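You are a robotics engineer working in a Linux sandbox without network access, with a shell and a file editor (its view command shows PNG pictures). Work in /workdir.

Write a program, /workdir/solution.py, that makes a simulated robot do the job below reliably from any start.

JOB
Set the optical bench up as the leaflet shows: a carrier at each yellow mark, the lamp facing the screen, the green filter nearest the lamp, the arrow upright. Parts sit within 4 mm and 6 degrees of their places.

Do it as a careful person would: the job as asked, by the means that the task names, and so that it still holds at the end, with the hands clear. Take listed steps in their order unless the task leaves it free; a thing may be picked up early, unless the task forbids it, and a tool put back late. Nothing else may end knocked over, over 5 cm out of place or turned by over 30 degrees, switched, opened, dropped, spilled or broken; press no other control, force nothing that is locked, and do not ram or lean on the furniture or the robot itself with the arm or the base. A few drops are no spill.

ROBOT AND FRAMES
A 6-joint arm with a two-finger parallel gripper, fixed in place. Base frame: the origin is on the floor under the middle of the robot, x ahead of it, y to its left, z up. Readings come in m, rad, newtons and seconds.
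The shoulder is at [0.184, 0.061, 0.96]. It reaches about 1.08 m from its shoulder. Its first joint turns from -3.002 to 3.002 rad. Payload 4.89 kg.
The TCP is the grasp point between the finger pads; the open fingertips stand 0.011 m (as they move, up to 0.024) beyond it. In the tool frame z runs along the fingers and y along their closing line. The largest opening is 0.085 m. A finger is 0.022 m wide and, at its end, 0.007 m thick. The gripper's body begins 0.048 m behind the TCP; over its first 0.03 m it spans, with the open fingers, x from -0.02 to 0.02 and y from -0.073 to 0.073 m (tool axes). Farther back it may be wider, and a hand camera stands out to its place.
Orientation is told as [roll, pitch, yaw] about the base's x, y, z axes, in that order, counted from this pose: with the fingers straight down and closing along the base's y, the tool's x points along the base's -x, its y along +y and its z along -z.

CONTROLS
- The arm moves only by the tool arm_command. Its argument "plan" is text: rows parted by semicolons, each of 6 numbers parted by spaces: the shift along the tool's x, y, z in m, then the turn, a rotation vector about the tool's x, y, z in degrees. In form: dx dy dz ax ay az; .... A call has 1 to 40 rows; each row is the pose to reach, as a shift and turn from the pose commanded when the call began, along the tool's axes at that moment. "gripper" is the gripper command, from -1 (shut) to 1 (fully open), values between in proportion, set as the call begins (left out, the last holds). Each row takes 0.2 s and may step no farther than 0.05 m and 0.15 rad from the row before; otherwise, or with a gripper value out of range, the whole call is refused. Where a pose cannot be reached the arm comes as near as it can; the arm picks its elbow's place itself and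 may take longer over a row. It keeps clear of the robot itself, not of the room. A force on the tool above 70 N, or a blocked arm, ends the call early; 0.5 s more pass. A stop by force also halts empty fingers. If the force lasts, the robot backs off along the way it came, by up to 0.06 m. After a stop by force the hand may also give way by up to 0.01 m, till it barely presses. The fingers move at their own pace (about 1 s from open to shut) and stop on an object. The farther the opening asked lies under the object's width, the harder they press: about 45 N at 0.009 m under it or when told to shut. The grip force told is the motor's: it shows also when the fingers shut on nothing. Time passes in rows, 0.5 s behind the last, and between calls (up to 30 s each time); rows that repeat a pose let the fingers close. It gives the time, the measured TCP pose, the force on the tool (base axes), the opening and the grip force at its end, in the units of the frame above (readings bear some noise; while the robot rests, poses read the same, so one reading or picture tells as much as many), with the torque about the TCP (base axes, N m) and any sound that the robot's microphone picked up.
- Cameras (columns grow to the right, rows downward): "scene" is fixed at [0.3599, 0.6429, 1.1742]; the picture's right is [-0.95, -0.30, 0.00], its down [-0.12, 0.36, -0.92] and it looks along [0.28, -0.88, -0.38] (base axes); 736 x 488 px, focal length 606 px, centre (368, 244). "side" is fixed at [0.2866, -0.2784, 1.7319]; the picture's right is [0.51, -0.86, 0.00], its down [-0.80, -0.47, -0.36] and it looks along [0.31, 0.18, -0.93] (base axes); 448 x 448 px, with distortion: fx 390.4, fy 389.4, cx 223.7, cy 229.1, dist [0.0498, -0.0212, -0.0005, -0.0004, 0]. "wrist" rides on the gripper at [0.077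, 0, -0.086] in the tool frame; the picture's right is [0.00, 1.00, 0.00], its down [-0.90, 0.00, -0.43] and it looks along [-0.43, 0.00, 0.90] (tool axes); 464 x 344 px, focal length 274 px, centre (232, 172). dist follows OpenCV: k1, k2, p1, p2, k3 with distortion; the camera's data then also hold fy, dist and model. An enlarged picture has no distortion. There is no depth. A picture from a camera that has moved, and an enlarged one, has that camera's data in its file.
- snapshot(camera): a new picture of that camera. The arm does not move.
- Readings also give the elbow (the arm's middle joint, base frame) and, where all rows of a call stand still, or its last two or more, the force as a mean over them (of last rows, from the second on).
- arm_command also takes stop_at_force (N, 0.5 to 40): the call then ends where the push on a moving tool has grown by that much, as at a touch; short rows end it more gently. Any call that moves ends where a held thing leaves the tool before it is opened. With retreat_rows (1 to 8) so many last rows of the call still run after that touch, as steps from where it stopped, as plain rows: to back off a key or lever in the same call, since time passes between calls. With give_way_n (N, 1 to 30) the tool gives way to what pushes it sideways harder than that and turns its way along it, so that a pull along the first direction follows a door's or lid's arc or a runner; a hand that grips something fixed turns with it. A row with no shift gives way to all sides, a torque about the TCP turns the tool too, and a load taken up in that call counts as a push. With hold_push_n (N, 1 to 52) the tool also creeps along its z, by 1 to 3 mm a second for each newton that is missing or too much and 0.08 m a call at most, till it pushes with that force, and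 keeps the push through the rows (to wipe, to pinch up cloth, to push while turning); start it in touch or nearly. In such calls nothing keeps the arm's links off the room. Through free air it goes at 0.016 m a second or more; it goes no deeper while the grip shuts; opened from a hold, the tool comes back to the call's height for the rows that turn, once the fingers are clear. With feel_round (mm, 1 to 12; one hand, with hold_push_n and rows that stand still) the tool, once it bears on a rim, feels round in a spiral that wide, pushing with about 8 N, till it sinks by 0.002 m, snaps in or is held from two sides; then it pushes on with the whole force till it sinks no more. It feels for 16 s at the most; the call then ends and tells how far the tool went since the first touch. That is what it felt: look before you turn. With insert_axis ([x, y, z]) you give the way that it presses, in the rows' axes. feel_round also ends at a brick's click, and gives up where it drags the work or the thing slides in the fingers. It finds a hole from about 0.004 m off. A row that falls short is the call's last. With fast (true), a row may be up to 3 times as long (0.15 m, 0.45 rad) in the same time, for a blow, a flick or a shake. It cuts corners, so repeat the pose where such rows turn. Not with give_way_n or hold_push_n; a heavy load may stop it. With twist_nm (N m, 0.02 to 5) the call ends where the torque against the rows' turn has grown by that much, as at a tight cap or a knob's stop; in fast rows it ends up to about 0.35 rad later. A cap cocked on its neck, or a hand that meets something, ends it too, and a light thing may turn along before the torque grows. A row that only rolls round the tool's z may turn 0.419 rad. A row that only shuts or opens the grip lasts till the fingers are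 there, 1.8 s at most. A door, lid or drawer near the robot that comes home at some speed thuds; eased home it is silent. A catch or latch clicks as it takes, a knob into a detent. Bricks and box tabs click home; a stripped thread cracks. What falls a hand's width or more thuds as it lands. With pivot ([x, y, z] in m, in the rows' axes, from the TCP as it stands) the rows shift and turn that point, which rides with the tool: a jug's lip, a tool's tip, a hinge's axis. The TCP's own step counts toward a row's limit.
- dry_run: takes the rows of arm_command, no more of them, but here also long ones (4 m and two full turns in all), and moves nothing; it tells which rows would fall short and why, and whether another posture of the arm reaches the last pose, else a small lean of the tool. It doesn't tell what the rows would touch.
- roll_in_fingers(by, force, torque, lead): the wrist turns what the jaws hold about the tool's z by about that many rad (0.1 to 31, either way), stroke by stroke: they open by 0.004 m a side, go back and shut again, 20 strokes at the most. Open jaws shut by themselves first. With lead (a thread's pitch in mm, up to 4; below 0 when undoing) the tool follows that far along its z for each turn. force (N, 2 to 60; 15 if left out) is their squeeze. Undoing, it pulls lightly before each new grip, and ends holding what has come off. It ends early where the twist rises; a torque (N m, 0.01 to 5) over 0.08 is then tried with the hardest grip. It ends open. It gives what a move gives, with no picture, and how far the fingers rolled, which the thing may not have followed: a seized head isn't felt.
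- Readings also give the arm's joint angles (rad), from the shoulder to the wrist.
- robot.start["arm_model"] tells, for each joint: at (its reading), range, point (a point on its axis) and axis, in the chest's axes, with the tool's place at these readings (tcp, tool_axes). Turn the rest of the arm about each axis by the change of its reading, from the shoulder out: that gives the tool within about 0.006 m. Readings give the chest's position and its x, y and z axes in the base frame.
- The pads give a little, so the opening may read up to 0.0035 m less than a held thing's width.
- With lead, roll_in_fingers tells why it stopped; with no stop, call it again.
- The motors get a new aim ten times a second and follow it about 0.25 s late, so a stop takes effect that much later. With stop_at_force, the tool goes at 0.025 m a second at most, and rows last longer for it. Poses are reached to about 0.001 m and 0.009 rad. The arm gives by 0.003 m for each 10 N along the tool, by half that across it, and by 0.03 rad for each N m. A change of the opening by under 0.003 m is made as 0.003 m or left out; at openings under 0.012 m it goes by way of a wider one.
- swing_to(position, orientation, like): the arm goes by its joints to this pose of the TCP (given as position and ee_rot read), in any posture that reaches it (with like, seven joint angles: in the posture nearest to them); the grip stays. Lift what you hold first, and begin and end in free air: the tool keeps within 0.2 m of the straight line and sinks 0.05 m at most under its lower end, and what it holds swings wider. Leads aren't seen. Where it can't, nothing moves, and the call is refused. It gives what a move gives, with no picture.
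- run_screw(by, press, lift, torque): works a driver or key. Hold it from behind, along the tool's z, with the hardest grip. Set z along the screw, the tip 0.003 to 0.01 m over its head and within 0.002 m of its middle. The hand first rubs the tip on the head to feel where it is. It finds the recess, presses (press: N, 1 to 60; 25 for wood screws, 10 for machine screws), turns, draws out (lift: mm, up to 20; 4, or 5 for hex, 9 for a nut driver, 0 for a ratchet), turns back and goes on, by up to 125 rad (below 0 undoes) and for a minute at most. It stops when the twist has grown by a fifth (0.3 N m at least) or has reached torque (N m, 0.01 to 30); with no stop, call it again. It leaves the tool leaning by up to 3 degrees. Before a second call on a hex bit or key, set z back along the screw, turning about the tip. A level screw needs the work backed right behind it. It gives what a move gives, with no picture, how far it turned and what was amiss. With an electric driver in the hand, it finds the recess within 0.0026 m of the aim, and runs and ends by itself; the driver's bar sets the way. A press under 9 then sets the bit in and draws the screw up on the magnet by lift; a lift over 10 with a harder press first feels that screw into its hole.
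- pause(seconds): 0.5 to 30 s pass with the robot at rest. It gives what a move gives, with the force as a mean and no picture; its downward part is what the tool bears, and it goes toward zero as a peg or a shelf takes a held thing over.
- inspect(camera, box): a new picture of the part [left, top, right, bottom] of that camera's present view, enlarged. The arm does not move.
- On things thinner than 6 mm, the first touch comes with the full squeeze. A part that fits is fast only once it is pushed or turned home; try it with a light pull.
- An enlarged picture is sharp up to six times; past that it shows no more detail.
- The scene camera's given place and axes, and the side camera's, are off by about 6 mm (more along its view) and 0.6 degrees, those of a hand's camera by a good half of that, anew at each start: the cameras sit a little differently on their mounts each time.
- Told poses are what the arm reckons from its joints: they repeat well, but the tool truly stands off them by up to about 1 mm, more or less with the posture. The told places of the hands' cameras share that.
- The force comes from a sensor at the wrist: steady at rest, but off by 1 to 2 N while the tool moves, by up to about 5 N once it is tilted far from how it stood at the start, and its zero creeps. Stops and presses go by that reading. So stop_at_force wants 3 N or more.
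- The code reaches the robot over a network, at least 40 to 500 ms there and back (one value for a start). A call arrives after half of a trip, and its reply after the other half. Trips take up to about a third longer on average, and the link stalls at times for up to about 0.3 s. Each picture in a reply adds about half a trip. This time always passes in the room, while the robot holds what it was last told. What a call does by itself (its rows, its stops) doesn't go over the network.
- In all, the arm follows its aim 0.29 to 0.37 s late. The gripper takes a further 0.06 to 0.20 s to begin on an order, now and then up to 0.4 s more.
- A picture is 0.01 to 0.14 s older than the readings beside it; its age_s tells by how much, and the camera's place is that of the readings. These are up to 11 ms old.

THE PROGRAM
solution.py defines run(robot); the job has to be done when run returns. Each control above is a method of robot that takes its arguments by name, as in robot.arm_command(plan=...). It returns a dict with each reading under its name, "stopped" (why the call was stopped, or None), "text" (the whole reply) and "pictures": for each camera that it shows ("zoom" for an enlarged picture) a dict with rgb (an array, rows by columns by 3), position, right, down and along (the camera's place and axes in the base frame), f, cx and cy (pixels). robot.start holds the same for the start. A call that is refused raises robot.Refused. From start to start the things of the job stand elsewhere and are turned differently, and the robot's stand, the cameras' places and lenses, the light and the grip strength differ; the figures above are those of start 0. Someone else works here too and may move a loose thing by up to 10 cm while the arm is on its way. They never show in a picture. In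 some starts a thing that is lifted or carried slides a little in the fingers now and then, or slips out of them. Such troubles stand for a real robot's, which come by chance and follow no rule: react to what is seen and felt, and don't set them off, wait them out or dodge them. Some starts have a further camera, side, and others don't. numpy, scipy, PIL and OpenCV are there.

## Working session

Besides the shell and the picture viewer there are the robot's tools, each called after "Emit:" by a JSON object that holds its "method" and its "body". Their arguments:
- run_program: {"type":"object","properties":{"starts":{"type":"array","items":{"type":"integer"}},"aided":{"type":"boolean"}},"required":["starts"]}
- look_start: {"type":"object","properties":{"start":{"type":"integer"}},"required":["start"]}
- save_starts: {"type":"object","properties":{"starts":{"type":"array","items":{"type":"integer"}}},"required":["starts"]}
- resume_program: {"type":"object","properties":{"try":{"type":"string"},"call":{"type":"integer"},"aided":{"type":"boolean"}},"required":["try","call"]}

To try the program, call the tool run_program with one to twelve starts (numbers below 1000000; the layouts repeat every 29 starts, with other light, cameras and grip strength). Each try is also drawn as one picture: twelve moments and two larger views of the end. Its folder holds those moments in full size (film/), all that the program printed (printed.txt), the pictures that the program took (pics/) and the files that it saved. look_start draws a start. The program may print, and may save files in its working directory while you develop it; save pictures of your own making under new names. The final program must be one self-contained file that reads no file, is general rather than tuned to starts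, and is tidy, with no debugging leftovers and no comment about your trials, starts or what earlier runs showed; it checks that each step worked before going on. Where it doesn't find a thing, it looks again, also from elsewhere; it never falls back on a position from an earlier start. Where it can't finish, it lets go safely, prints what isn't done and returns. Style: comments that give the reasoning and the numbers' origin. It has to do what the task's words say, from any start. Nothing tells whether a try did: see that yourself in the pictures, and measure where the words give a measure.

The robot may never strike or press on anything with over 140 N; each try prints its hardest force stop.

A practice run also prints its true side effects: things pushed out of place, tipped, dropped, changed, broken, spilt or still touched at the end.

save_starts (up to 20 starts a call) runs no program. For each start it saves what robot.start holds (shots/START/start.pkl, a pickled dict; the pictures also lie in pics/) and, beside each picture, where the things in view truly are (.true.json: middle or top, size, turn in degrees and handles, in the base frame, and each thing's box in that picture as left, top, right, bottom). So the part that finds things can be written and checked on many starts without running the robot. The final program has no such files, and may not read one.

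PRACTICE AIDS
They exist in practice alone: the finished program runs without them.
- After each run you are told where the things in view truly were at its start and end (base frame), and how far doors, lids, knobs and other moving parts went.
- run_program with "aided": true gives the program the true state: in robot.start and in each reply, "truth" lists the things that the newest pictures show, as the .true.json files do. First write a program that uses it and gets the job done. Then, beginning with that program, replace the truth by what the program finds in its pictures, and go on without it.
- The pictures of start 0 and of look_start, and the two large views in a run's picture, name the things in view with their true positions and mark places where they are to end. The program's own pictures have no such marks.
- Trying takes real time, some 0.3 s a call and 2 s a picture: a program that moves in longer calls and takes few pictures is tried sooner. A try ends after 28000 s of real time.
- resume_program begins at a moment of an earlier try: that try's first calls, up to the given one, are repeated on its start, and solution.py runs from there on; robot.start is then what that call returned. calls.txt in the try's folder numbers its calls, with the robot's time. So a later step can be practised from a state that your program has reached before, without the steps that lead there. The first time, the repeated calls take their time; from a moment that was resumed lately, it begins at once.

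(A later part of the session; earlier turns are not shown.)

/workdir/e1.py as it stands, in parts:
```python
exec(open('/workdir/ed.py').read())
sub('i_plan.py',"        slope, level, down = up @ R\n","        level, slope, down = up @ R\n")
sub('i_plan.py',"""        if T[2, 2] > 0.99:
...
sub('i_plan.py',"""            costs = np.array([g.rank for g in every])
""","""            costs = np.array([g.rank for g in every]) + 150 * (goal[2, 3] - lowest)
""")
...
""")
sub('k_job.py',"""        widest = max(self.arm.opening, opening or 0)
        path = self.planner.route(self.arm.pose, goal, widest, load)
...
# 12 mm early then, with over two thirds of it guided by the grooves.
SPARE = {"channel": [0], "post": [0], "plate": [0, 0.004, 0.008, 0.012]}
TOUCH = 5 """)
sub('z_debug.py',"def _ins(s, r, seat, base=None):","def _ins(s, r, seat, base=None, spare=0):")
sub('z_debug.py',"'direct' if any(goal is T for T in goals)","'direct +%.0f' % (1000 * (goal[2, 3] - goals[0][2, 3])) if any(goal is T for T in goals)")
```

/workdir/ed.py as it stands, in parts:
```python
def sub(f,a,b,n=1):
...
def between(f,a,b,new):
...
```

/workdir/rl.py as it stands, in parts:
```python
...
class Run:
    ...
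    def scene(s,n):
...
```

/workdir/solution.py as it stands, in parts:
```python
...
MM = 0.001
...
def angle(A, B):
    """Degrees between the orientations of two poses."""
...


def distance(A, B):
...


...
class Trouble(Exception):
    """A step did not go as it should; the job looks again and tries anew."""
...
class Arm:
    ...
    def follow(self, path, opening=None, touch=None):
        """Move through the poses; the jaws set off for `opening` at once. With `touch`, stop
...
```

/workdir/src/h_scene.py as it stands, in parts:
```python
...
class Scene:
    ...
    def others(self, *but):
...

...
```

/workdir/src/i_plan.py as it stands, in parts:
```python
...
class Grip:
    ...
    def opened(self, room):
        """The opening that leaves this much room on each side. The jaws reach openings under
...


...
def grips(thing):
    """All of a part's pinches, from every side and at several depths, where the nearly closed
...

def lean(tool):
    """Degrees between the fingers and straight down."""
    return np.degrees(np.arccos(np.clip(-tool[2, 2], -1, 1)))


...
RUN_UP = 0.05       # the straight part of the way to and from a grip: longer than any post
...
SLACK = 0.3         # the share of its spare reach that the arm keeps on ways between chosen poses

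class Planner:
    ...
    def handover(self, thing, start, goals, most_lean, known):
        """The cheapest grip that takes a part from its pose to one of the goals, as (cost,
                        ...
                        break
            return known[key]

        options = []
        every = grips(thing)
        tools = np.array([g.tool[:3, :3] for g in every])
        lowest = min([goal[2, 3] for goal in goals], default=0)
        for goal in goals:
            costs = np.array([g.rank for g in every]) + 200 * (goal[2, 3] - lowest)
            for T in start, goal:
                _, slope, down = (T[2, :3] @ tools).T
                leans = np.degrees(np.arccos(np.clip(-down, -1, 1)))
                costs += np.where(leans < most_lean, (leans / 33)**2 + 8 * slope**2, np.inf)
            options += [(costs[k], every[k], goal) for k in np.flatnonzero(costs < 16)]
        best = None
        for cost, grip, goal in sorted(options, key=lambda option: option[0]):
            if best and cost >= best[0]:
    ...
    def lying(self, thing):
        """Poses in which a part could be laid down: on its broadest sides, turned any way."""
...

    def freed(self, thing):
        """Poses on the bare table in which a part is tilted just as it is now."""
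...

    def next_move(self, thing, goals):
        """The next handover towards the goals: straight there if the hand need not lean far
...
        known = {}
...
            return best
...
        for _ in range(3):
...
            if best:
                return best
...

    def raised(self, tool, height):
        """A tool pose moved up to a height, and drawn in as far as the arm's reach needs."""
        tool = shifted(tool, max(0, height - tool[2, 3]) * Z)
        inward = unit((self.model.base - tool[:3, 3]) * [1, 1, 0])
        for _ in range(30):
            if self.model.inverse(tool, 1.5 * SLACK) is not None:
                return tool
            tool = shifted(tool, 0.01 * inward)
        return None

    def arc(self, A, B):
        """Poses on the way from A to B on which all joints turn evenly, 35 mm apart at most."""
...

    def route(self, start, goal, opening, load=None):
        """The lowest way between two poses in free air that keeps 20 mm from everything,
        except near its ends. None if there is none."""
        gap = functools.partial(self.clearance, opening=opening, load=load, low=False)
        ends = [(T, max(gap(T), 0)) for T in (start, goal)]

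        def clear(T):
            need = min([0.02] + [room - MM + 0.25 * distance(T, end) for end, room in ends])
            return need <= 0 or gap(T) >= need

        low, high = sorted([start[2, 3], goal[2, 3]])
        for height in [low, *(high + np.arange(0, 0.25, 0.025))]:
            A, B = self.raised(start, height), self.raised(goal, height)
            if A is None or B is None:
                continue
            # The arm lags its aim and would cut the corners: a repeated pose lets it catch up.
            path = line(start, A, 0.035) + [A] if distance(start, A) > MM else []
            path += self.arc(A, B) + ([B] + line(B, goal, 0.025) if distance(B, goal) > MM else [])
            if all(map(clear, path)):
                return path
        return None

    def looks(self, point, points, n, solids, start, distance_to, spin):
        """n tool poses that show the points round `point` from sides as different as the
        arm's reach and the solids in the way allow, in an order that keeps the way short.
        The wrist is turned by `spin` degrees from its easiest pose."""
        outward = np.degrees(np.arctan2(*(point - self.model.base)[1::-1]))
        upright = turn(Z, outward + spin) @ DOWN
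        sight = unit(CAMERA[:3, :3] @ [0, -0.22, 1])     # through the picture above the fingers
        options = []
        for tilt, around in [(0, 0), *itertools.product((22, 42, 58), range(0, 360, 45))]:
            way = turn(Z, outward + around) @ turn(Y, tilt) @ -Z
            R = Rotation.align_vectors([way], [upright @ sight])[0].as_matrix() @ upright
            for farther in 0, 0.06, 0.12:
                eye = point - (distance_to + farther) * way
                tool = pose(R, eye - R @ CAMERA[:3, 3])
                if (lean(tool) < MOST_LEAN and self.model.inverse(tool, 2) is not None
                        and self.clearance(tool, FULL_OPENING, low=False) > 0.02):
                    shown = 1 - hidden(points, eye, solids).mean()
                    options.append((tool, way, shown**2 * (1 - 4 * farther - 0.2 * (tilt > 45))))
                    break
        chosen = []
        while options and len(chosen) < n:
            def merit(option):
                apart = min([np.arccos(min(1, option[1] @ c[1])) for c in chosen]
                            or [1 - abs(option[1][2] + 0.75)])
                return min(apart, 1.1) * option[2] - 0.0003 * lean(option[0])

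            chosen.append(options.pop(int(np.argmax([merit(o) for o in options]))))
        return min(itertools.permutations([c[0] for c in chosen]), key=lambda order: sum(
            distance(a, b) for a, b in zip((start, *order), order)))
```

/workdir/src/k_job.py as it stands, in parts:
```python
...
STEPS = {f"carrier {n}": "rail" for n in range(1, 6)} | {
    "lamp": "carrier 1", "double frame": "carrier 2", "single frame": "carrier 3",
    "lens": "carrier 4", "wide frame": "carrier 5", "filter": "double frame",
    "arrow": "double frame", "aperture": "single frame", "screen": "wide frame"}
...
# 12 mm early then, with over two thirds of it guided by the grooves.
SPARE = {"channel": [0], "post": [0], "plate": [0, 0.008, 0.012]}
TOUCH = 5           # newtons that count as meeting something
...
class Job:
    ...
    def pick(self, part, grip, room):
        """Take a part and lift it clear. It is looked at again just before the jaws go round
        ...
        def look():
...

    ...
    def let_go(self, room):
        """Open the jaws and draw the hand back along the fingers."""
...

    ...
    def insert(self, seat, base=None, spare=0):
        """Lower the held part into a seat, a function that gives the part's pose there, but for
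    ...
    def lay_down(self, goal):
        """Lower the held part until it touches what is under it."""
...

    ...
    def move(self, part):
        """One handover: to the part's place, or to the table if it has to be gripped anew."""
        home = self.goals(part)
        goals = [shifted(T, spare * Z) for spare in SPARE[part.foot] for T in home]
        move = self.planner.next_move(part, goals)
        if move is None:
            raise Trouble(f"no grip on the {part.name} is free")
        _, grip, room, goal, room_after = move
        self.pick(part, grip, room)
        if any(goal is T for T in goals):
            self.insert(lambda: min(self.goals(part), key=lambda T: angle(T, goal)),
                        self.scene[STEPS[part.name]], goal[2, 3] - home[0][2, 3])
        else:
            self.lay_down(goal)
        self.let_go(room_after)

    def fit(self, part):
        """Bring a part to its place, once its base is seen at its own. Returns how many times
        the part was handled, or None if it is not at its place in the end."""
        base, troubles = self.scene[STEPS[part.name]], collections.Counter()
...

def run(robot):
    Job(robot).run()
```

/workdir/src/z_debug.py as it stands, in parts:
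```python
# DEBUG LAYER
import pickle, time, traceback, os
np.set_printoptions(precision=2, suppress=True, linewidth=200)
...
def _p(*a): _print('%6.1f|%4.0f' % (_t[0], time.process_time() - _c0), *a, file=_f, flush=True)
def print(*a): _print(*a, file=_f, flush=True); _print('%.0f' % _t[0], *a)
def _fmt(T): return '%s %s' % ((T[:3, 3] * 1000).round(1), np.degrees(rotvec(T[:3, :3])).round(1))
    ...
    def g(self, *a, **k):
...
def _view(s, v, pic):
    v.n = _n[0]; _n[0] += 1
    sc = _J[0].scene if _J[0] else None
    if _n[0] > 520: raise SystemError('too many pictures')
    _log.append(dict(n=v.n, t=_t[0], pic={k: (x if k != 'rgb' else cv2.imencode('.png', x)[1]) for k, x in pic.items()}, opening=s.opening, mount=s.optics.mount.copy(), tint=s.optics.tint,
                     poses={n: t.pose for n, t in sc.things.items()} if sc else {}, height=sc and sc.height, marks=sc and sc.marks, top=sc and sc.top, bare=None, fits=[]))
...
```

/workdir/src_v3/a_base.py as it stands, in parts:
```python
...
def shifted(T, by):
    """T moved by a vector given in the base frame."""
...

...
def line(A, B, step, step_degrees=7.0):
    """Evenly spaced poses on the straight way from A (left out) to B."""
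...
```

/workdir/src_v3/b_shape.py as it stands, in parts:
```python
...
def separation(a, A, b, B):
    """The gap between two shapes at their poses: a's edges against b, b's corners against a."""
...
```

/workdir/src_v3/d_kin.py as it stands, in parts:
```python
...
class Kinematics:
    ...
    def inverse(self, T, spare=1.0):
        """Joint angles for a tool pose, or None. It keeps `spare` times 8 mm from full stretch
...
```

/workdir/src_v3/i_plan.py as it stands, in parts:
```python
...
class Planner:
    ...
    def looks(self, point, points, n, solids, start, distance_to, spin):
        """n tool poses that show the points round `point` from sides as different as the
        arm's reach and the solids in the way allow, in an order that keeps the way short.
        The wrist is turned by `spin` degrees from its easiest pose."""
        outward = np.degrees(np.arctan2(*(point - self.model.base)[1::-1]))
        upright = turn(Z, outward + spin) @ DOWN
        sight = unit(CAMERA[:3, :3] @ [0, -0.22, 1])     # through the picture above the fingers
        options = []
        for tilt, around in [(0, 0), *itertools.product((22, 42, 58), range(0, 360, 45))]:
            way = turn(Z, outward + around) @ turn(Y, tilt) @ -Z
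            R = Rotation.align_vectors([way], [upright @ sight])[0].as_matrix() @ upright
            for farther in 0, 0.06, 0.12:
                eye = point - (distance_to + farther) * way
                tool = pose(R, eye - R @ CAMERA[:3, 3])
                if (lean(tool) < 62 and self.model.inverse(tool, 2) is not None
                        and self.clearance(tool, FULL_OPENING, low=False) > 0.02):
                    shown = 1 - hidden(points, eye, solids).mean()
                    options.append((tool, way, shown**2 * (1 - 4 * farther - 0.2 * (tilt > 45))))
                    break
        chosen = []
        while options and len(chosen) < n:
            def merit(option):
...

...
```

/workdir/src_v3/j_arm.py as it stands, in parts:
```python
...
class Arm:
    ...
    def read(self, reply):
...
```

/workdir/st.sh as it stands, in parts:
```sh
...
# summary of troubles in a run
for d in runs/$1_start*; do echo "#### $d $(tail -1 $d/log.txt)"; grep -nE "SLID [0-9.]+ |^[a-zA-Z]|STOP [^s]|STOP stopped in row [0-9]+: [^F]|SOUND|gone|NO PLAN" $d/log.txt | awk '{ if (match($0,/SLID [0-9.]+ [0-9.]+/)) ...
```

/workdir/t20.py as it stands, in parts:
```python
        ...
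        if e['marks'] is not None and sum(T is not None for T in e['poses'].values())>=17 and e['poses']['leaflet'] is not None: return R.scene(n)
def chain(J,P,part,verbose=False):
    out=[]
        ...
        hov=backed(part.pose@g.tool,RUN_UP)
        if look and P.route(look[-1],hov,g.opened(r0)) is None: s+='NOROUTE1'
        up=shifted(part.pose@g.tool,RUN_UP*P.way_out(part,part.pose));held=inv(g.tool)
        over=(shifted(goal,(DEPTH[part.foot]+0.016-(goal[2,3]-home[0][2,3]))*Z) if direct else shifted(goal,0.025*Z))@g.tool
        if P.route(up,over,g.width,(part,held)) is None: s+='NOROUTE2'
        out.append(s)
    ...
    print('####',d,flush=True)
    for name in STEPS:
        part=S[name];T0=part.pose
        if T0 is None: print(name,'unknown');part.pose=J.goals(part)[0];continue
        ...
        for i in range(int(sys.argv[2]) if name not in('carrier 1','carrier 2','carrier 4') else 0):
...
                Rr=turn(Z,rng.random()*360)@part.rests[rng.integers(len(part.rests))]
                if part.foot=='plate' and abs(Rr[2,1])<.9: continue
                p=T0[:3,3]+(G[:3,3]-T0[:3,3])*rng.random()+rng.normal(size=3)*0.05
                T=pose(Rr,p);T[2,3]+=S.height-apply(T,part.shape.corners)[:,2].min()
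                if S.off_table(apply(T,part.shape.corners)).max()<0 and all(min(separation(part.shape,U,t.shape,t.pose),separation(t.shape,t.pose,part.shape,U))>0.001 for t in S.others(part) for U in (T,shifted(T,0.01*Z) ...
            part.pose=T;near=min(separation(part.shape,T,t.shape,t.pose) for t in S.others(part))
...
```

```bash
cd /workdir && cat > e2.py <<'EOF'
exec(open('/workdir/ed.py').read())
between('i_plan.py',"    def next_move(self, thing, goals):","    def raised(self, tool, height):",'''    def next_move(self, thing, goals):
        """The next handover towards the goals: straight there if the hand need not lean far
        for that, else to a place on the table from which as few more as possible lead there,
        else just out into the open, where the part comes to rest as it will."""
        known = {}
        best = self.handover(thing, thing.pose, goals, MOST_LEAN, known)
        if best and best[0] < 8:
            return best
        least, left = best[0] - 2 if best else np.inf, self.lying(thing)
        for _ in range(3):
            # A part never lies quite as planned, so later handovers keep some lean in hand.
            onward = [(self.handover(thing, T, goals, MOST_LEAN - 3, known), T) for T in left]
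            left = [T for second, T in onward if not second]
            onward = sorted(((second[0], T) for second, T in onward if second), key=lambda o: o[0])
            for then, T in onward:
                first = then < least and self.handover(thing, thing.pose, [T], MOST_LEAN, known)
                if first and max(first[0], then) + 0.2 * first[0] < least:
                    best, least = first, max(first[0], then) + 0.2 * first[0]
            if best:
                return best
            goals = [T for _, T in onward]
        return self.handover(thing, thing.pose, self.freed(thing), MOST_LEAN, known)

''')
sub('i_plan.py',"""SLACK = 0.3 ""","""MOST_LEAN = 62      # degrees; beyond that the wrist comes as low as the fingertips
SLACK = 0.3 """)
sub('i_plan.py',"lean(tool) < 62 and","lean(tool) < MOST_LEAN and")
sub('i_plan.py',"+ 150 * (goal[2, 3] - lowest)","+ 200 * (goal[2, 3] - lowest)")
sub('k_job.py',"[0, 0.004, 0.008, 0.012]","[0, 0.008, 0.012]")
sub('t20.py'.replace('t20','../t20'),"and all(min(separation(part.shape,T,t.shape,t.pose),separation(t.shape,t.pose,part.shape,T))>0.001 for t in S.others(part))","and all(min(separation(part.shape,U,t.shape,t.pose),separation(t.shape,t.pose,part.shape,U))>0.001 for t in S.others(part) for U in (T,shifted(T,0.01*Z),shifted(T,0.02*Z)))")
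sub('../t20.py',"for _ in range(200):","for _ in range(2000):")
sub('../t20.py',"rng.normal(size=3)*0.04","rng.normal(size=3)*0.05")
EOF
python3 e2.py; (timeout 560 python3 t20.py 1 2 013_start313 > /tmp/o1.txt 2>&1 &) ; timeout 560 python3 t20.py 2 2 013_start317 > /tmp/o2.txt 2>&1; cat /tmp/o1.txt /tmp/o2.txt
```

```text
#### 013_start313
carrier 1     ok  ['0.7/r0.6/w22/l1,0/+0/2s']
carrier 2     ok  ['0.7/r0.6/w22/l1,0/+0/1s']
carrier 3     ok  ['0.7/r0.6/w22/l1,0/+0/1s']
   drop up [ 0.  -0.9 -0.4] near 25 r 0.65 ok  ['2.1/r2.0/w36/l2,2/via/10s', '8.8/r2.8/w22/l58,52/+0/7s']
   drop up [ 0.   0.9 -0.4] near 25 r 0.72 ok  ['2.1/r2.0/w36/l2,2/via/8s', '8.8/r2.8/w22/l58,52/+0/8s']
carrier 4     ok  ['0.6/r0.6/w22/l1,0/+0/1s']
carrier 5     ok  ['0.7/r0.6/w22/l2,0/+0/1s']
   drop up [ 1.   0.  -0.3] near 6 r 0.77 ok  ['2.5/r1.2/w22/l16,16/via/19s', '7.4/r1.8/w22/l46,60/via/8s', '0.6/r0.6/w22/l0,0/+0/0s']
   drop up [-0.  0. -1.] near 18 r 0.82 ok  ['4.6/r2.0/w36/l38,32/via/8s', '8.7/r2.8/w22/l51,60/+0/6s']
lamp          ok  ['0.1/r0.0/w62/l6,8/via/5s', '2.6/r0.0/w62/l38,38/+0/0s']
   drop up [ 0. -1.  0.] near 3 r 0.85 ok  ['2.1/r2.0/w42/l8,8/via/5s', '11.4/r6.8/w42/l45,48/via/4s', '2.7/r0.0/w62/l38,38/+0/0s']
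   drop up [1.  0.  0.3] near 17 r 0.90 ok  ['1.7/r0.6/w62/l23,23/via/4s', '2.6/r0.0/w62/l38,38/+0/0s']
double frame  ok  ['5.6/r1.8/w59/l45,45/+0/3s']
   drop up [-1.  0.  0.] near 22 r 0.73 ok  ['9.9/r6.0/w28/l37,53/+0/11s']
   drop up [-1.  0.  0.] near 3 r 0.70 BAD ['13.3/r7.8/w28/l52,38/+0/12sNOROUTE2']
single frame  ok  ['0.0/r0.0/w59/l1,0/+0/1s']
   drop up [ 0. -1.  0.] near 25 r 0.78 ok  ['7.1/r2.4/w59/l45,45/+0/0s']
   drop up [0.8 0.  0.6] near 7 r 0.77 ok  ['7.3/r6.0/w12/l30,23/+0/1s']
lens          ok  ['4.0/r0.0/w56/l1,0/+0/4s']
   drop up [ 0. -1.  0.] near 10 r 0.71 ok  ['3.9/r3.0/w56/l0,0/via/10s', '7.3/r2.4/w56/l52,38/+0/0s']
   drop up [-0.9  0.   0.4] near 4 r 0.84 ok  ['7.8/r5.0/w12/l23,45/+0/0s']
wide frame    ok  ['1.5/r1.5/w8/l0,0/+0/2s']
   drop up [-0.  0. -1.] near 15 r 0.66 BAD ['5.6/r5.0/w12/l0,0/via/25s', '8.7/r3.9/w8/l38,53/via/14sNOROUTE1', '8.6/r3.9/w8/l45,45/+0/9s']
   drop up [-0.  0. -1.] near 21 r 0.69 BAD ['8.7/r3.9/w8/l38,53/via/11sNOROUTE1', '8.6/r3.9/w8/l45,45/+0/8s']
filter        ok  ['6.3/r0.6/w50/l44,45/+8/2s']
   drop up [0. 1. 0.] near 6 r 0.83 BAD ['7.8/r5.4/w56/l0,0/via/13sNOROUTE1NOROUTE2', '7.7/r2.4/w50/l60,30/+0/1s']
   drop up [ 0. -1.  0.] near 6 r 0.91 ok  ['5.2/r2.4/w50/l15,15/via/12s', '7.7/r2.4/w50/l52,38/+0/0s']
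arrow         ok  ['1.9/r1.8/w50/l1,0/+0/2s']
#### 013_start317
carrier 1     ok  ['0.7/r0.6/w22/l0,0/+0/2s']
carrier 2     ok  ['0.7/r0.6/w22/l1,0/+0/1s']
carrier 3     ok  ['0.7/r0.6/w22/l1,0/+0/1s']
   drop up [ 1.   0.  -0.3] near 25 r 0.49 ok  ['7.4/r1.8/w22/l46,60/+0/0s']
   drop up [ 0.   0.9 -0.4] near 25 r 0.59 ok  ['2.0/r2.0/w36/l2,2/via/8s', '8.7/r2.8/w22/l51,60/+0/6s']
carrier 4     ok  ['0.7/r0.6/w22/l1,0/+0/0s']
carrier 5     ok  ['0.7/r0.6/w22/l0,0/+0/0s']
   drop up [0. 0. 1.] near 25 r 0.63 ok  ['0.7/r0.6/w22/l0,0/+0/0s']
   drop up [ 0.  -0.9 -0.4] near 25 r 0.73 ok  ['2.1/r2.0/w36/l2,2/via/4s', '8.7/r2.8/w22/l51,60/+0/5s']
lamp          ok  ['9.7/r3.2/w42/l38,58/+0/7s']
   drop up [ 0. -1.  0.] near 2 r 0.60 ok  ['11.4/r6.8/w42/l45,48/via/3s', '2.7/r0.0/w62/l38,38/+0/0s']
   drop up [0. 1. 0.] near 1 r 0.77 BAD ['NOPLAN']
double frame  ok  ['0.7/r0.6/w59/l1,0/via/12s', '5.6/r1.8/w59/l45,45/+0/0s']
   drop up [ 0. -1.  0.] near 25 r 0.66 ok  ['0.7/r0.6/w59/l0,0/via/11s', '5.6/r1.8/w59/l45,45/+0/0s']
   drop up [-0.  0. -1.] near 25 r 0.81 BAD ['6.3/r1.2/w59/l30,60/via/10sNOROUTE2', '5.6/r1.8/w59/l45,45/+0/0s']
single frame  ok  ['0.0/r0.0/w59/l1,0/+0/1s']
   drop up [0.8 0.  0.6] near 25 r 0.74 ok  ['7.3/r6.0/w12/l30,23/+0/1s']
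   drop up [1. 0. 0.] near 6 r 0.71 BAD ['4.1/r4.0/w44/l0,0/via/19sNOROUTE1NOROUTE2', '9.8/r6.0/w12/l45,45/+0/11s']
lens          ok  ['4.0/r0.0/w56/l1,0/+0/2s']
   drop up [0.9 0.  0.4] near 6 r 0.59 ok  ['7.2/r5.0/w12/l30,38/+0/0s']
   drop up [-0.9  0.   0.4] near 6 r 0.70 BAD ['9.7/r5.6/w12/l15,53/+0/9sNOROUTE2']
wide frame    ok  ['1.5/r1.5/w8/l1,0/+0/2s']
   drop up [-1.  0.  0.] near 25 r 0.49 ok  ['10.2/r6.0/w12/l30,60/+0/11s']
   drop up [1. 0. 0.] near 22 r 0.58 ok  ['9.8/r6.0/w12/l45,45/+0/9s']
filter        ok  ['1.9/r1.8/w50/l2,0/+0/2s']
   drop up [0. 1. 0.] near 8 r 0.74 BAD ['5.3/r2.4/w50/l15,15/via/10sNOROUTE2', '7.7/r2.4/w50/l60,30/+0/1s']
   drop up [ 0. -1.  0.] near 12 r 0.72 BAD ['5.3/r2.4/w50/l0,0/via/16sNOROUTE1', '7.7/r2.4/w50/l60,30/+0/1s']
arrow         ok  ['1.8/r1.8/w50/l1,0/+0/2s']
   drop up [ 0. -1.  0.] near 12 r 0.80 ok  ['5.1/r2.4/w50/l8,8/via/18s', '7.7/r2.4/w50/l60,30/+0/1s']
   drop up [0. 1. 0.] near 25 r 0.54 ok  ['4.8/r2.4/w50/l0,0/via/13s', '7.7/r2.4/w50/l60,30/+0/0s']
aperture      ok  ['1.9/r1.8/w50/l1,0/+0/2s']
   drop up [ 0. -1.  0.] near 7 r 0.71 BAD ['8.6/r2.4/w50/l45,45/+0/9sNOROUTE2']
   drop up [0. 1. 0.] near 19 r 0.72 ok  ['4.7/r2.4/w50/l0,0/via/17s', '7.9/r2.4/w50/l60,30/+0/0s']
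screen        ok  ['1.0/r0.6/w80/l2,0/+0/2s']
   drop up [0. 1. 0.] near 22 r 0.73 ok  ['8.4/r2.4/w80/l37,52/+0/7s']
   drop up [ 0. -1.  0.] near 7 r 0.66 ok  ['7.5/r2.4/w80/l52,38/+0/0s']
```

```bash
cd /workdir && cat > t21.py <<'EOF'
# route failures: print the reasons
src=open('t20.py').read()
src=src.replace("s+='NOROUTE1'","s+='NOROUTE1';why(P,look[-1],hov,g.opened(r0),None)").replace("s+='NOROUTE2'","s+='NOROUTE2';why(P,up,over,g.width,(part,held))")
src=src.replace("def chain(","""def why(P,start,goal,opening,load):
    gap=functools.partial(P.clearance,opening=opening,load=load,low=False)
    print('  WHY ends',gap(start),gap(goal),'z',start[2,3],goal[2,3],P.model.inverse(start,SLACK),P.model.inverse(goal,SLACK))
    for E in start,goal:
        A=P.raised(E,1.05)
        print('     ',None if A is None else [round(gap(T)*1000,1) for T in line(E,A,0.015)])
    A,B=P.raised(start,1.05),P.raised(goal,1.05)
    if A is not None and B is not None: print('     ',[round(gap(T)*1000,1) for T in P.arc(A,B)])
def chain(""").replace("for name in STEPS:","for name in STEPS:\n        if name in('xx',): continue")
exec(src)
EOF
(timeout 570 python3 t21.py 1 2 013_start313 > /tmp/o1.txt 2>&1 &) ; timeout 570 python3 t21.py 2 2 013_start317 > /tmp/o2.txt 2>&1; grep -A4 WHY /tmp/o1.txt /tmp/o2.txt | cut -c12-260
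```

```text
:  WHY ends 0.012855752193730786 0.01625000000000005 z 0.8395899039073061 0.9001726761847583 [ 0.0967  0.6938  2.0841  3.5069  2.1867 -2.5675] [-0.421   0.517   1.9021  3.0246  1.3049 -0.3629]
-      [np.float64(18.5), np.float64(18.9), np.float64(18.9), np.float64(18.9), np.float64(20.0), 25.0, 25.0, 25.0, 25.0, 25.0, 25.0, 25.0, 25.0, 25.0, 25.0]
-      [25.0, 25.0, 25.0, 25.0, 25.0, 25.0, 25.0, 25.0, 25.0, 25.0]
-      [25.0, 25.0, 25.0, 25.0, 25.0, 25.0, 25.0, 25.0, 25.0, 25.0, 25.0, 25.0, 25.0, 25.0, 25.0, 25.0, 25.0, 25.0, 25.0, 25.0, 25.0, 25.0, 25.0, 25.0]
-   drop up [-1.  0.  0.] near 3 r 0.70 BAD ['13.3/r7.8/w28/l52,38/+0/12sNOROUTE2']

:  WHY ends 0.025 0.015000000000000003 z 0.914158817323704 0.8108531552980238 [ 0.0072  0.8149  1.0142  1.793   1.3072 -0.3561] [0.3781 0.8766 1.3121 2.1707 2.2251 1.6004]
-      [25.0, 25.0, 25.0, 25.0, 25.0, 25.0, 25.0, 25.0, 25.0, 25.0]
-      [np.float64(17.4), np.float64(21.4), 25.0, 25.0, 25.0, 25.0, 25.0, 25.0, 25.0, 25.0, 25.0, 25.0, 25.0, 25.0, 25.0, 25.0]
-      [25.0, 25.0, 25.0, 25.0, 25.0, 25.0, 25.0, 25.0, 25.0, 25.0, 25.0, 25.0, 25.0, 25.0, 25.0, 25.0, 25.0]
-   drop up [-0.  0. -1.] near 15 r 0.66 BAD ['5.6/r5.0/w12/l0,0/via/20s', '8.7/r3.9/w8/l38,53/via/14sNOROUTE1', '8.6/r3.9/w8/l45,45/+0/9s']
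:  WHY ends 0.025 0.015000000000000003 z 0.923134854148108 0.8108531552980238 [-0.7286  1.0009  0.6502  1.0549  1.0994 -0.8169] [-0.6817  0.614   2.08    3.206   1.1434 -0.6356]
-      [25.0, 25.0, 25.0, 25.0, 25.0, 25.0, 25.0, 25.0, 25.0]
-      [np.float64(17.4), np.float64(21.4), 25.0, 25.0, 25.0, 25.0, 25.0, 25.0, 25.0, 25.0, 25.0, 25.0, 25.0, 25.0, 25.0, 25.0]
-      [25.0, 25.0, 25.0, 25.0, 25.0, 25.0, 25.0, 25.0, 25.0, 25.0, 25.0]
-   drop up [-0.  0. -1.] near 21 r 0.69 BAD ['8.7/r3.9/w8/l38,53/via/11sNOROUTE1', '8.6/r3.9/w8/l45,45/+0/9s']

:  WHY ends 0.025 0.0069320407586975635 z 0.8766588173237039 0.8106155139178982 [-0.2678  1.0436  0.704   1.8018  1.8313  0.0108] [-0.3835  1.0377  0.8529  1.8905  1.5708 -2.6337]
-      [25.0, 25.0, 25.0, 25.0, 25.0, 25.0, 25.0, 25.0, 25.0, 25.0, 25.0, 25.0]
-      [np.float64(7.9), np.float64(10.3), np.float64(14.8), np.float64(20.0), np.float64(20.0), np.float64(22.2), 25.0, 25.0, 25.0, 25.0, 25.0, 25.0, 25.0, 25.0, 25.0, 25.0]
-      [25.0, 25.0, 25.0, 25.0, 25.0, 25.0, 25.0, 25.0, 25.0, 25.0, 25.0, 25.0, 25.0, 25.0, 25.0, 25.0, 25.0, 25.0, 25.0, 25.0, 25.0, 25.0, 25.0]
:  WHY ends 0.01204976501486417 0.010000000000000009 z 0.8106155139178982 0.7856155139178982 [-0.3835  1.0377  0.8529  1.8905  1.5708 -2.6337] [0.0879 0.6556 1.6719 2.3275 1.5708 0.0879]
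-      [np.float64(12.7), np.float64(12.7), np.float64(12.7), np.float64(12.7), np.float64(12.7), np.float64(17.9), 25.0, 25.0, 25.0, 25.0, 25.0, 25.0, 25.0, 25.0, 25.0, 25.0]
-      [np.float64(15.9), np.float64(21.8), 25.0, 25.0, 25.0, 25.0, 25.0, 25.0, 25.0, 25.0, 25.0, 25.0, 25.0, 25.0, 25.0, 25.0, 25.0, 25.0]
-      [25.0, 25.0, 25.0, 25.0, 25.0, 25.0, 25.0, 25.0, 25.0, 25.0, 25.0, 25.0, 25.0, 25.0, 25.0, 25.0, 25.0, 25.0, 25.0, 25.0, 25.0]
-   drop up [0. 1. 0.] near 6 r 0.83 BAD ['7.8/r5.4/w56/l0,0/via/14sNOROUTE1NOROUTE2', '7.7/r2.4/w50/l60,30/+0/0s']

:  WHY ends 0.020000000000000018 0.010000000000000009 z 0.8209126963265038 0.7853866450419452 [0.323  1.204  0.5008 1.4061 2.0075 2.2001] [0.2389 1.0072 1.1061 1.2162 0.9296 0.4456]
-      [25.0, 25.0, 25.0, 25.0, 25.0, 25.0, 25.0, 25.0, 25.0, 25.0, 25.0, 25.0, 25.0, 25.0, 25.0, 25.0]
-      [np.float64(13.5), np.float64(15.8), np.float64(23.5), 25.0, 25.0, 25.0, 25.0, 25.0, 25.0, 25.0, 25.0, 25.0, 25.0, 25.0, 25.0, 25.0, 25.0, 25.0]
-      [25.0, 25.0, 25.0, 25.0, 25.0, 25.0, 25.0, 25.0, 25.0, 25.0, 25.0, 25.0, 25.0, 25.0, 25.0, 25.0, 25.0, 25.0, 25.0]
-   drop up [-0.  0. -1.] near 25 r 0.81 BAD ['6.3/r1.2/w59/l30,60/via/9sNOROUTE2', '5.6/r1.8/w59/l45,45/+0/0s']

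:  WHY ends 0.01864261907688597 0.009467470962941371 z 0.8902131665735702 0.853204002694278 [-0.1863  0.9045  0.8689  1.4276  1.3023 -0.4605] [-0.0781  0.6409  1.4811  2.122   1.5708 -0.1091]
-      [25.0, 25.0, 25.0, 25.0, 25.0, 25.0, 25.0, 25.0, 25.0, 25.0, 25.0]
-      [np.float64(14.7), np.float64(14.7), np.float64(14.7), 25.0, 25.0, 25.0, 25.0, 25.0, 25.0, 25.0, 25.0, 25.0, 25.0, 25.0]
-      [25.0, 25.0, 25.0, 25.0, 25.0]
:  WHY ends 0.011630547623311014 0.009999999999999966 z 0.853204002694278 0.8282040026942779 [-0.0781  0.6409  1.4811  2.122   1.5708 -0.1091] [-0.9566  0.715   1.4228  2.1378  1.5708 -0.2021]
-      [np.float64(15.5), np.float64(15.5), np.float64(15.5), np.float64(22.6), np.float64(22.6), np.float64(22.6), 25.0, 25.0, 25.0, 25.0, 25.0, 25.0, 25.0, 25.0]
-      [np.float64(15.9), np.float64(21.8), 25.0, 25.0, 25.0, 25.0, 25.0, 25.0, 25.0, 25.0, 25.0, 25.0, 25.0, 25.0, 25.0]
-      [25.0, 25.0, 25.0, 25.0, 25.0, 25.0, 25.0, 25.0, 25.0, 25.0, 25.0, 25.0, 25.0, 25.0, 25.0, 25.0, 25.0, 25.0, 25.0, 25.0, 25.0, 25.0, 25.0, 25.0, 25.0, 25.0]
-   drop up [1. 0. 0.] near 6 r 0.71 BAD ['4.1/r4.0/w44/l0,0/via/15sNOROUTE1NOROUTE2', '9.8/r6.0/w12/l45,45/+0/12s']

:  WHY ends 0.007272604442005252 0.01625000000000005 z 0.8536465826529928 0.8962641517430976 [-0.3075  0.6356  1.4926  2.0528  1.3121  1.2836] [-0.6157  0.4916  2.2675  3.5739  1.0917 -0.41  ]
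-      [np.float64(7.3), np.float64(7.0), np.float64(11.3), np.float64(16.0), np.float64(16.1), np.float64(17.3), 25.0, 25.0, 25.0, 25.0, 25.0, 25.0, 25.0, 25.0]
-      [25.0, 25.0, 25.0, 25.0, 25.0, 25.0, 25.0, 25.0, 25.0, 25.0, 25.0]
-      [25.0, 25.0, 25.0, 25.0, 25.0, 25.0, 25.0, 25.0, 25.0, 25.0, 25.0, 25.0, 25.0, 25.0, 25.0, 25.0, 25.0, 25.0, 25.0]
-   drop up [-0.9  0.   0.4] near 6 r 0.70 BAD ['9.7/r5.6/w12/l15,53/+0/8sNOROUTE2']

:  WHY ends 0.01685181670626374 0.009999999999999966 z 0.8091034475080262 0.7887880581561937 [-0.5397  1.0616  0.763   1.564   1.597  -0.098 ] [0.3576 0.7282 1.494  2.0534 1.3698 0.8642]
-      [np.float64(15.8), np.float64(1.6), np.float64(-1.7), np.float64(-1.9), np.float64(-1.8), np.float64(8.3), np.float64(22.5), 25.0, 25.0, 25.0, 25.0, 25.0, 25.0, 25.0, 25.0, 25.0, 25.0]
-      [np.float64(15.8), np.float64(21.6), 25.0, 25.0, 25.0, 25.0, 25.0, 25.0, 25.0, 25.0, 25.0, 25.0, 25.0, 25.0, 25.0, 25.0, 25.0, 25.0]
-      [25.0, 25.0, 25.0, 25.0, 25.0, 25.0, 25.0, 25.0, 25.0, 25.0, 25.0, 25.0, 25.0, 25.0, 25.0, 25.0, 25.0, 25.0, 25.0, 25.0, 25.0, 25.0, 25.0, 25.0, 25.0, 25.0, 25.0, 25.0, 25.0, 25.0, 25.0, 25.0, 25.0, 25.0]
-   drop up [0. 1. 0.] near 8 r 0.74 BAD ['5.3/r2.4/w50/l15,15/via/10sNOROUTE2', '7.7/r2.4/w50/l60,30/+0/0s']
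:  WHY ends 0.025 0.01577625902508383 z 0.8623131665735702 0.8116597586237904 [-0.5628  1.0691  0.6269  1.3544  1.2968 -0.4446] [-0.4457  0.8241  1.267   2.091   1.5708 -2.7568]
-      [25.0, 25.0, 25.0, 25.0, 25.0, 25.0, 25.0, 25.0, 25.0, 25.0, 25.0, 25.0, 25.0]
-      [np.float64(17.4), np.float64(19.3), np.float64(20.5), 25.0, 25.0, 25.0, 25.0, 25.0, 25.0, 25.0, 25.0, 25.0, 25.0, 25.0, 25.0, 25.0]
-      [25.0, 25.0, 25.0, 25.0, 25.0, 25.0, 25.0, 25.0, 25.0, 25.0, 25.0, 25.0, 25.0, 25.0, 25.0, 25.0, 25.0, 25.0, 25.0, 25.0, 25.0, 25.0, 25.0, 25.0]
-   drop up [ 0. -1.  0.] near 12 r 0.72 BAD ['5.3/r2.4/w50/l0,0/via/11sNOROUTE1', '7.7/r2.4/w50/l60,30/+0/0s']

:  WHY ends 0.014195170345275357 0.01610000000000006 z 0.8132473152501487 0.9345245488580932 [-0.1157  1.1085  0.7587  1.3368  2.1807 -0.7737] [-0.5681  0.5806  1.4161  1.5003  0.9343 -2.3098]
-      [np.float64(19.9), np.float64(14.5), np.float64(11.7), np.float64(11.3), np.float64(11.3), np.float64(14.9), np.float64(20.4), 25.0, 25.0, 25.0, 25.0, 25.0, 25.0, 25.0, 25.0, 25.0]
-      [25.0, 25.0, 25.0, 25.0, 25.0, 25.0, 25.0, 25.0]
-      [25.0, 25.0, 25.0, 25.0, 25.0, 25.0, 25.0, 25.0, 25.0, 25.0, 25.0, 25.0, 25.0, 25.0, 25.0, 25.0, 25.0, 25.0]
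-   drop up [ 0. -1.  0.] near 7 r 0.71 BAD ['8.6/r2.4/w50/l45,45/+0/9sNOROUTE2']
```

```bash
cd /workdir && cat > e3.py <<'EOF'
exec(open('/workdir/ed.py').read())
between('i_plan.py',"    def route(self, start, goal","    def looks(",'''    def route(self, start, goal, opening, load=None):
        """The lowest way between two poses in free air that keeps 20 mm from everything, except
        near its ends; failing that, one that goes up and down 4 mm from things. Or None."""
        gap = functools.partial(self.clearance, opening=opening, load=load, low=False)
        ends = [(T, max(gap(T), 0)) for T in (start, goal)]

        def clear(T, margin):
            need = min([margin] + [room - MM + 0.25 * distance(T, end) for end, room in ends])
            return need <= 0 or gap(T) >= need

        low, high = sorted([start[2, 3], goal[2, 3]])
        heights = [low, *(high + np.arange(0, 0.25, 0.025))]
        for margin, height in itertools.product((0.02, 0.004), heights):
            A, B = self.raised(start, height), self.raised(goal, height)
            if A is None or B is None:
                continue
            # The arm lags its aim and would cut the corners: a repeated pose lets it catch up.
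            up = line(start, A, 0.035) + [A] if distance(start, A) > MM else []
            down = [B] + line(B, goal, 0.025) if distance(B, goal) > MM else []
            across = self.arc(A, B)
            if all(clear(T, margin) for T in up + down) and all(clear(T, 0.02) for T in across):
                return up + across + down
        return None

''')
sub('i_plan.py','''def lean(tool):''','''def distrust(thing, grip):
    """Make a grip that has failed, and those much like it, a little less liked."""
    for other in grips(thing):
        if other.width == grip.width and angle(other.tool, grip.tool) < 20:
            other.rank += 1


def lean(tool):''')
between('k_job.py',"        self.pick(part, grip, room)\n","        self.let_go(room_after)",'''        try:
            self.pick(part, grip, room)
            if any(goal is T for T in goals):
                self.insert(lambda: min(self.goals(part), key=lambda T: angle(T, goal)),
                            self.scene[STEPS[part.name]], goal[2, 3] - home[0][2, 3])
            else:
                self.lay_down(goal)
        except Trouble:
            distrust(part, grip)
            raise
''')
sub('z_debug.py',"if _n[0] > 520:","if _n[0] > (900 if DROPS else 520):")
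sub('z_debug.py',"def run(robot):\n","""_travel = Job.travel; _drops = set(); _rng = [None]
def _trav(s, goal, opening=None):
    if s.part and s.part.name in _drops:
        _drops.remove(s.part.name)
        path = s.planner.route(s.arm.pose, goal, s.arm.opening, (s.part, s.held))
        if path:
            k = int(_rng[0].integers(len(path)))
            if k: s.arm.follow(path[:k])
            _p('DROP', s.part.name, k, len(path), _fmt(s.arm.pose @ s.held))
            s.arm.follow(path[k:k + 3], min(0.085, s.grip.width + 0.012)); s.arm.follow([s.arm.aim] * 3); s.doubts = True
            raise Trouble('the arm was stopped on its way')
    return _travel(s, goal, opening)
Job.travel = _trav
def run(robot):
    _rng[0] = r = np.random.default_rng(int(robot.start['pictures']['wrist']['rgb'].sum()))
    for group, n in DROPS: _drops.update(r.choice(group, n, replace=False))
""")
sub('z_debug.py',"import pickle, time","DROPS = []\nimport pickle, time")
EOF
python3 e3.py; cat > mk.sh <<'EOF'
#!/bin/bash
# mk.sh [final|drops]
cd /workdir
if [ "$1" = final ]; then cat src/[a-w]_*.py > solution.py; else cat src/[a-w]_*.py src/z_debug.py > solution.py; fi
if [ "$1" = drops ]; then sed -i "s/^DROPS = \[\]/DROPS = $(cat drops.txt)/" solution.py; fi
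python3 -m py_compile solution.py && wc -l solution.py
EOF
echo "[(['filter','arrow','aperture','screen'],3),(['carrier 1','carrier 2','carrier 3','carrier 4','carrier 5'],1),(['lamp','lens','double frame','single frame','wide frame'],2)]" > drops.txt; ./mk.sh drops; grep -n "^DROPS" solution.py; sed -i 's/SLID \[0-9.\]+ |^\[a-zA-Z\]/DROP|SLID [0-9.]+ |^[a-zA-Z]/' st.sh
```

```text
2115 solution.py
2022:DROPS = [(['filter','arrow','aperture','screen'],3),(['carrier 1','carrier 2','carrier 3','carrier 4','carrier 5'],1),(['lamp','lens','double frame','single frame','wide frame'],2)]
```

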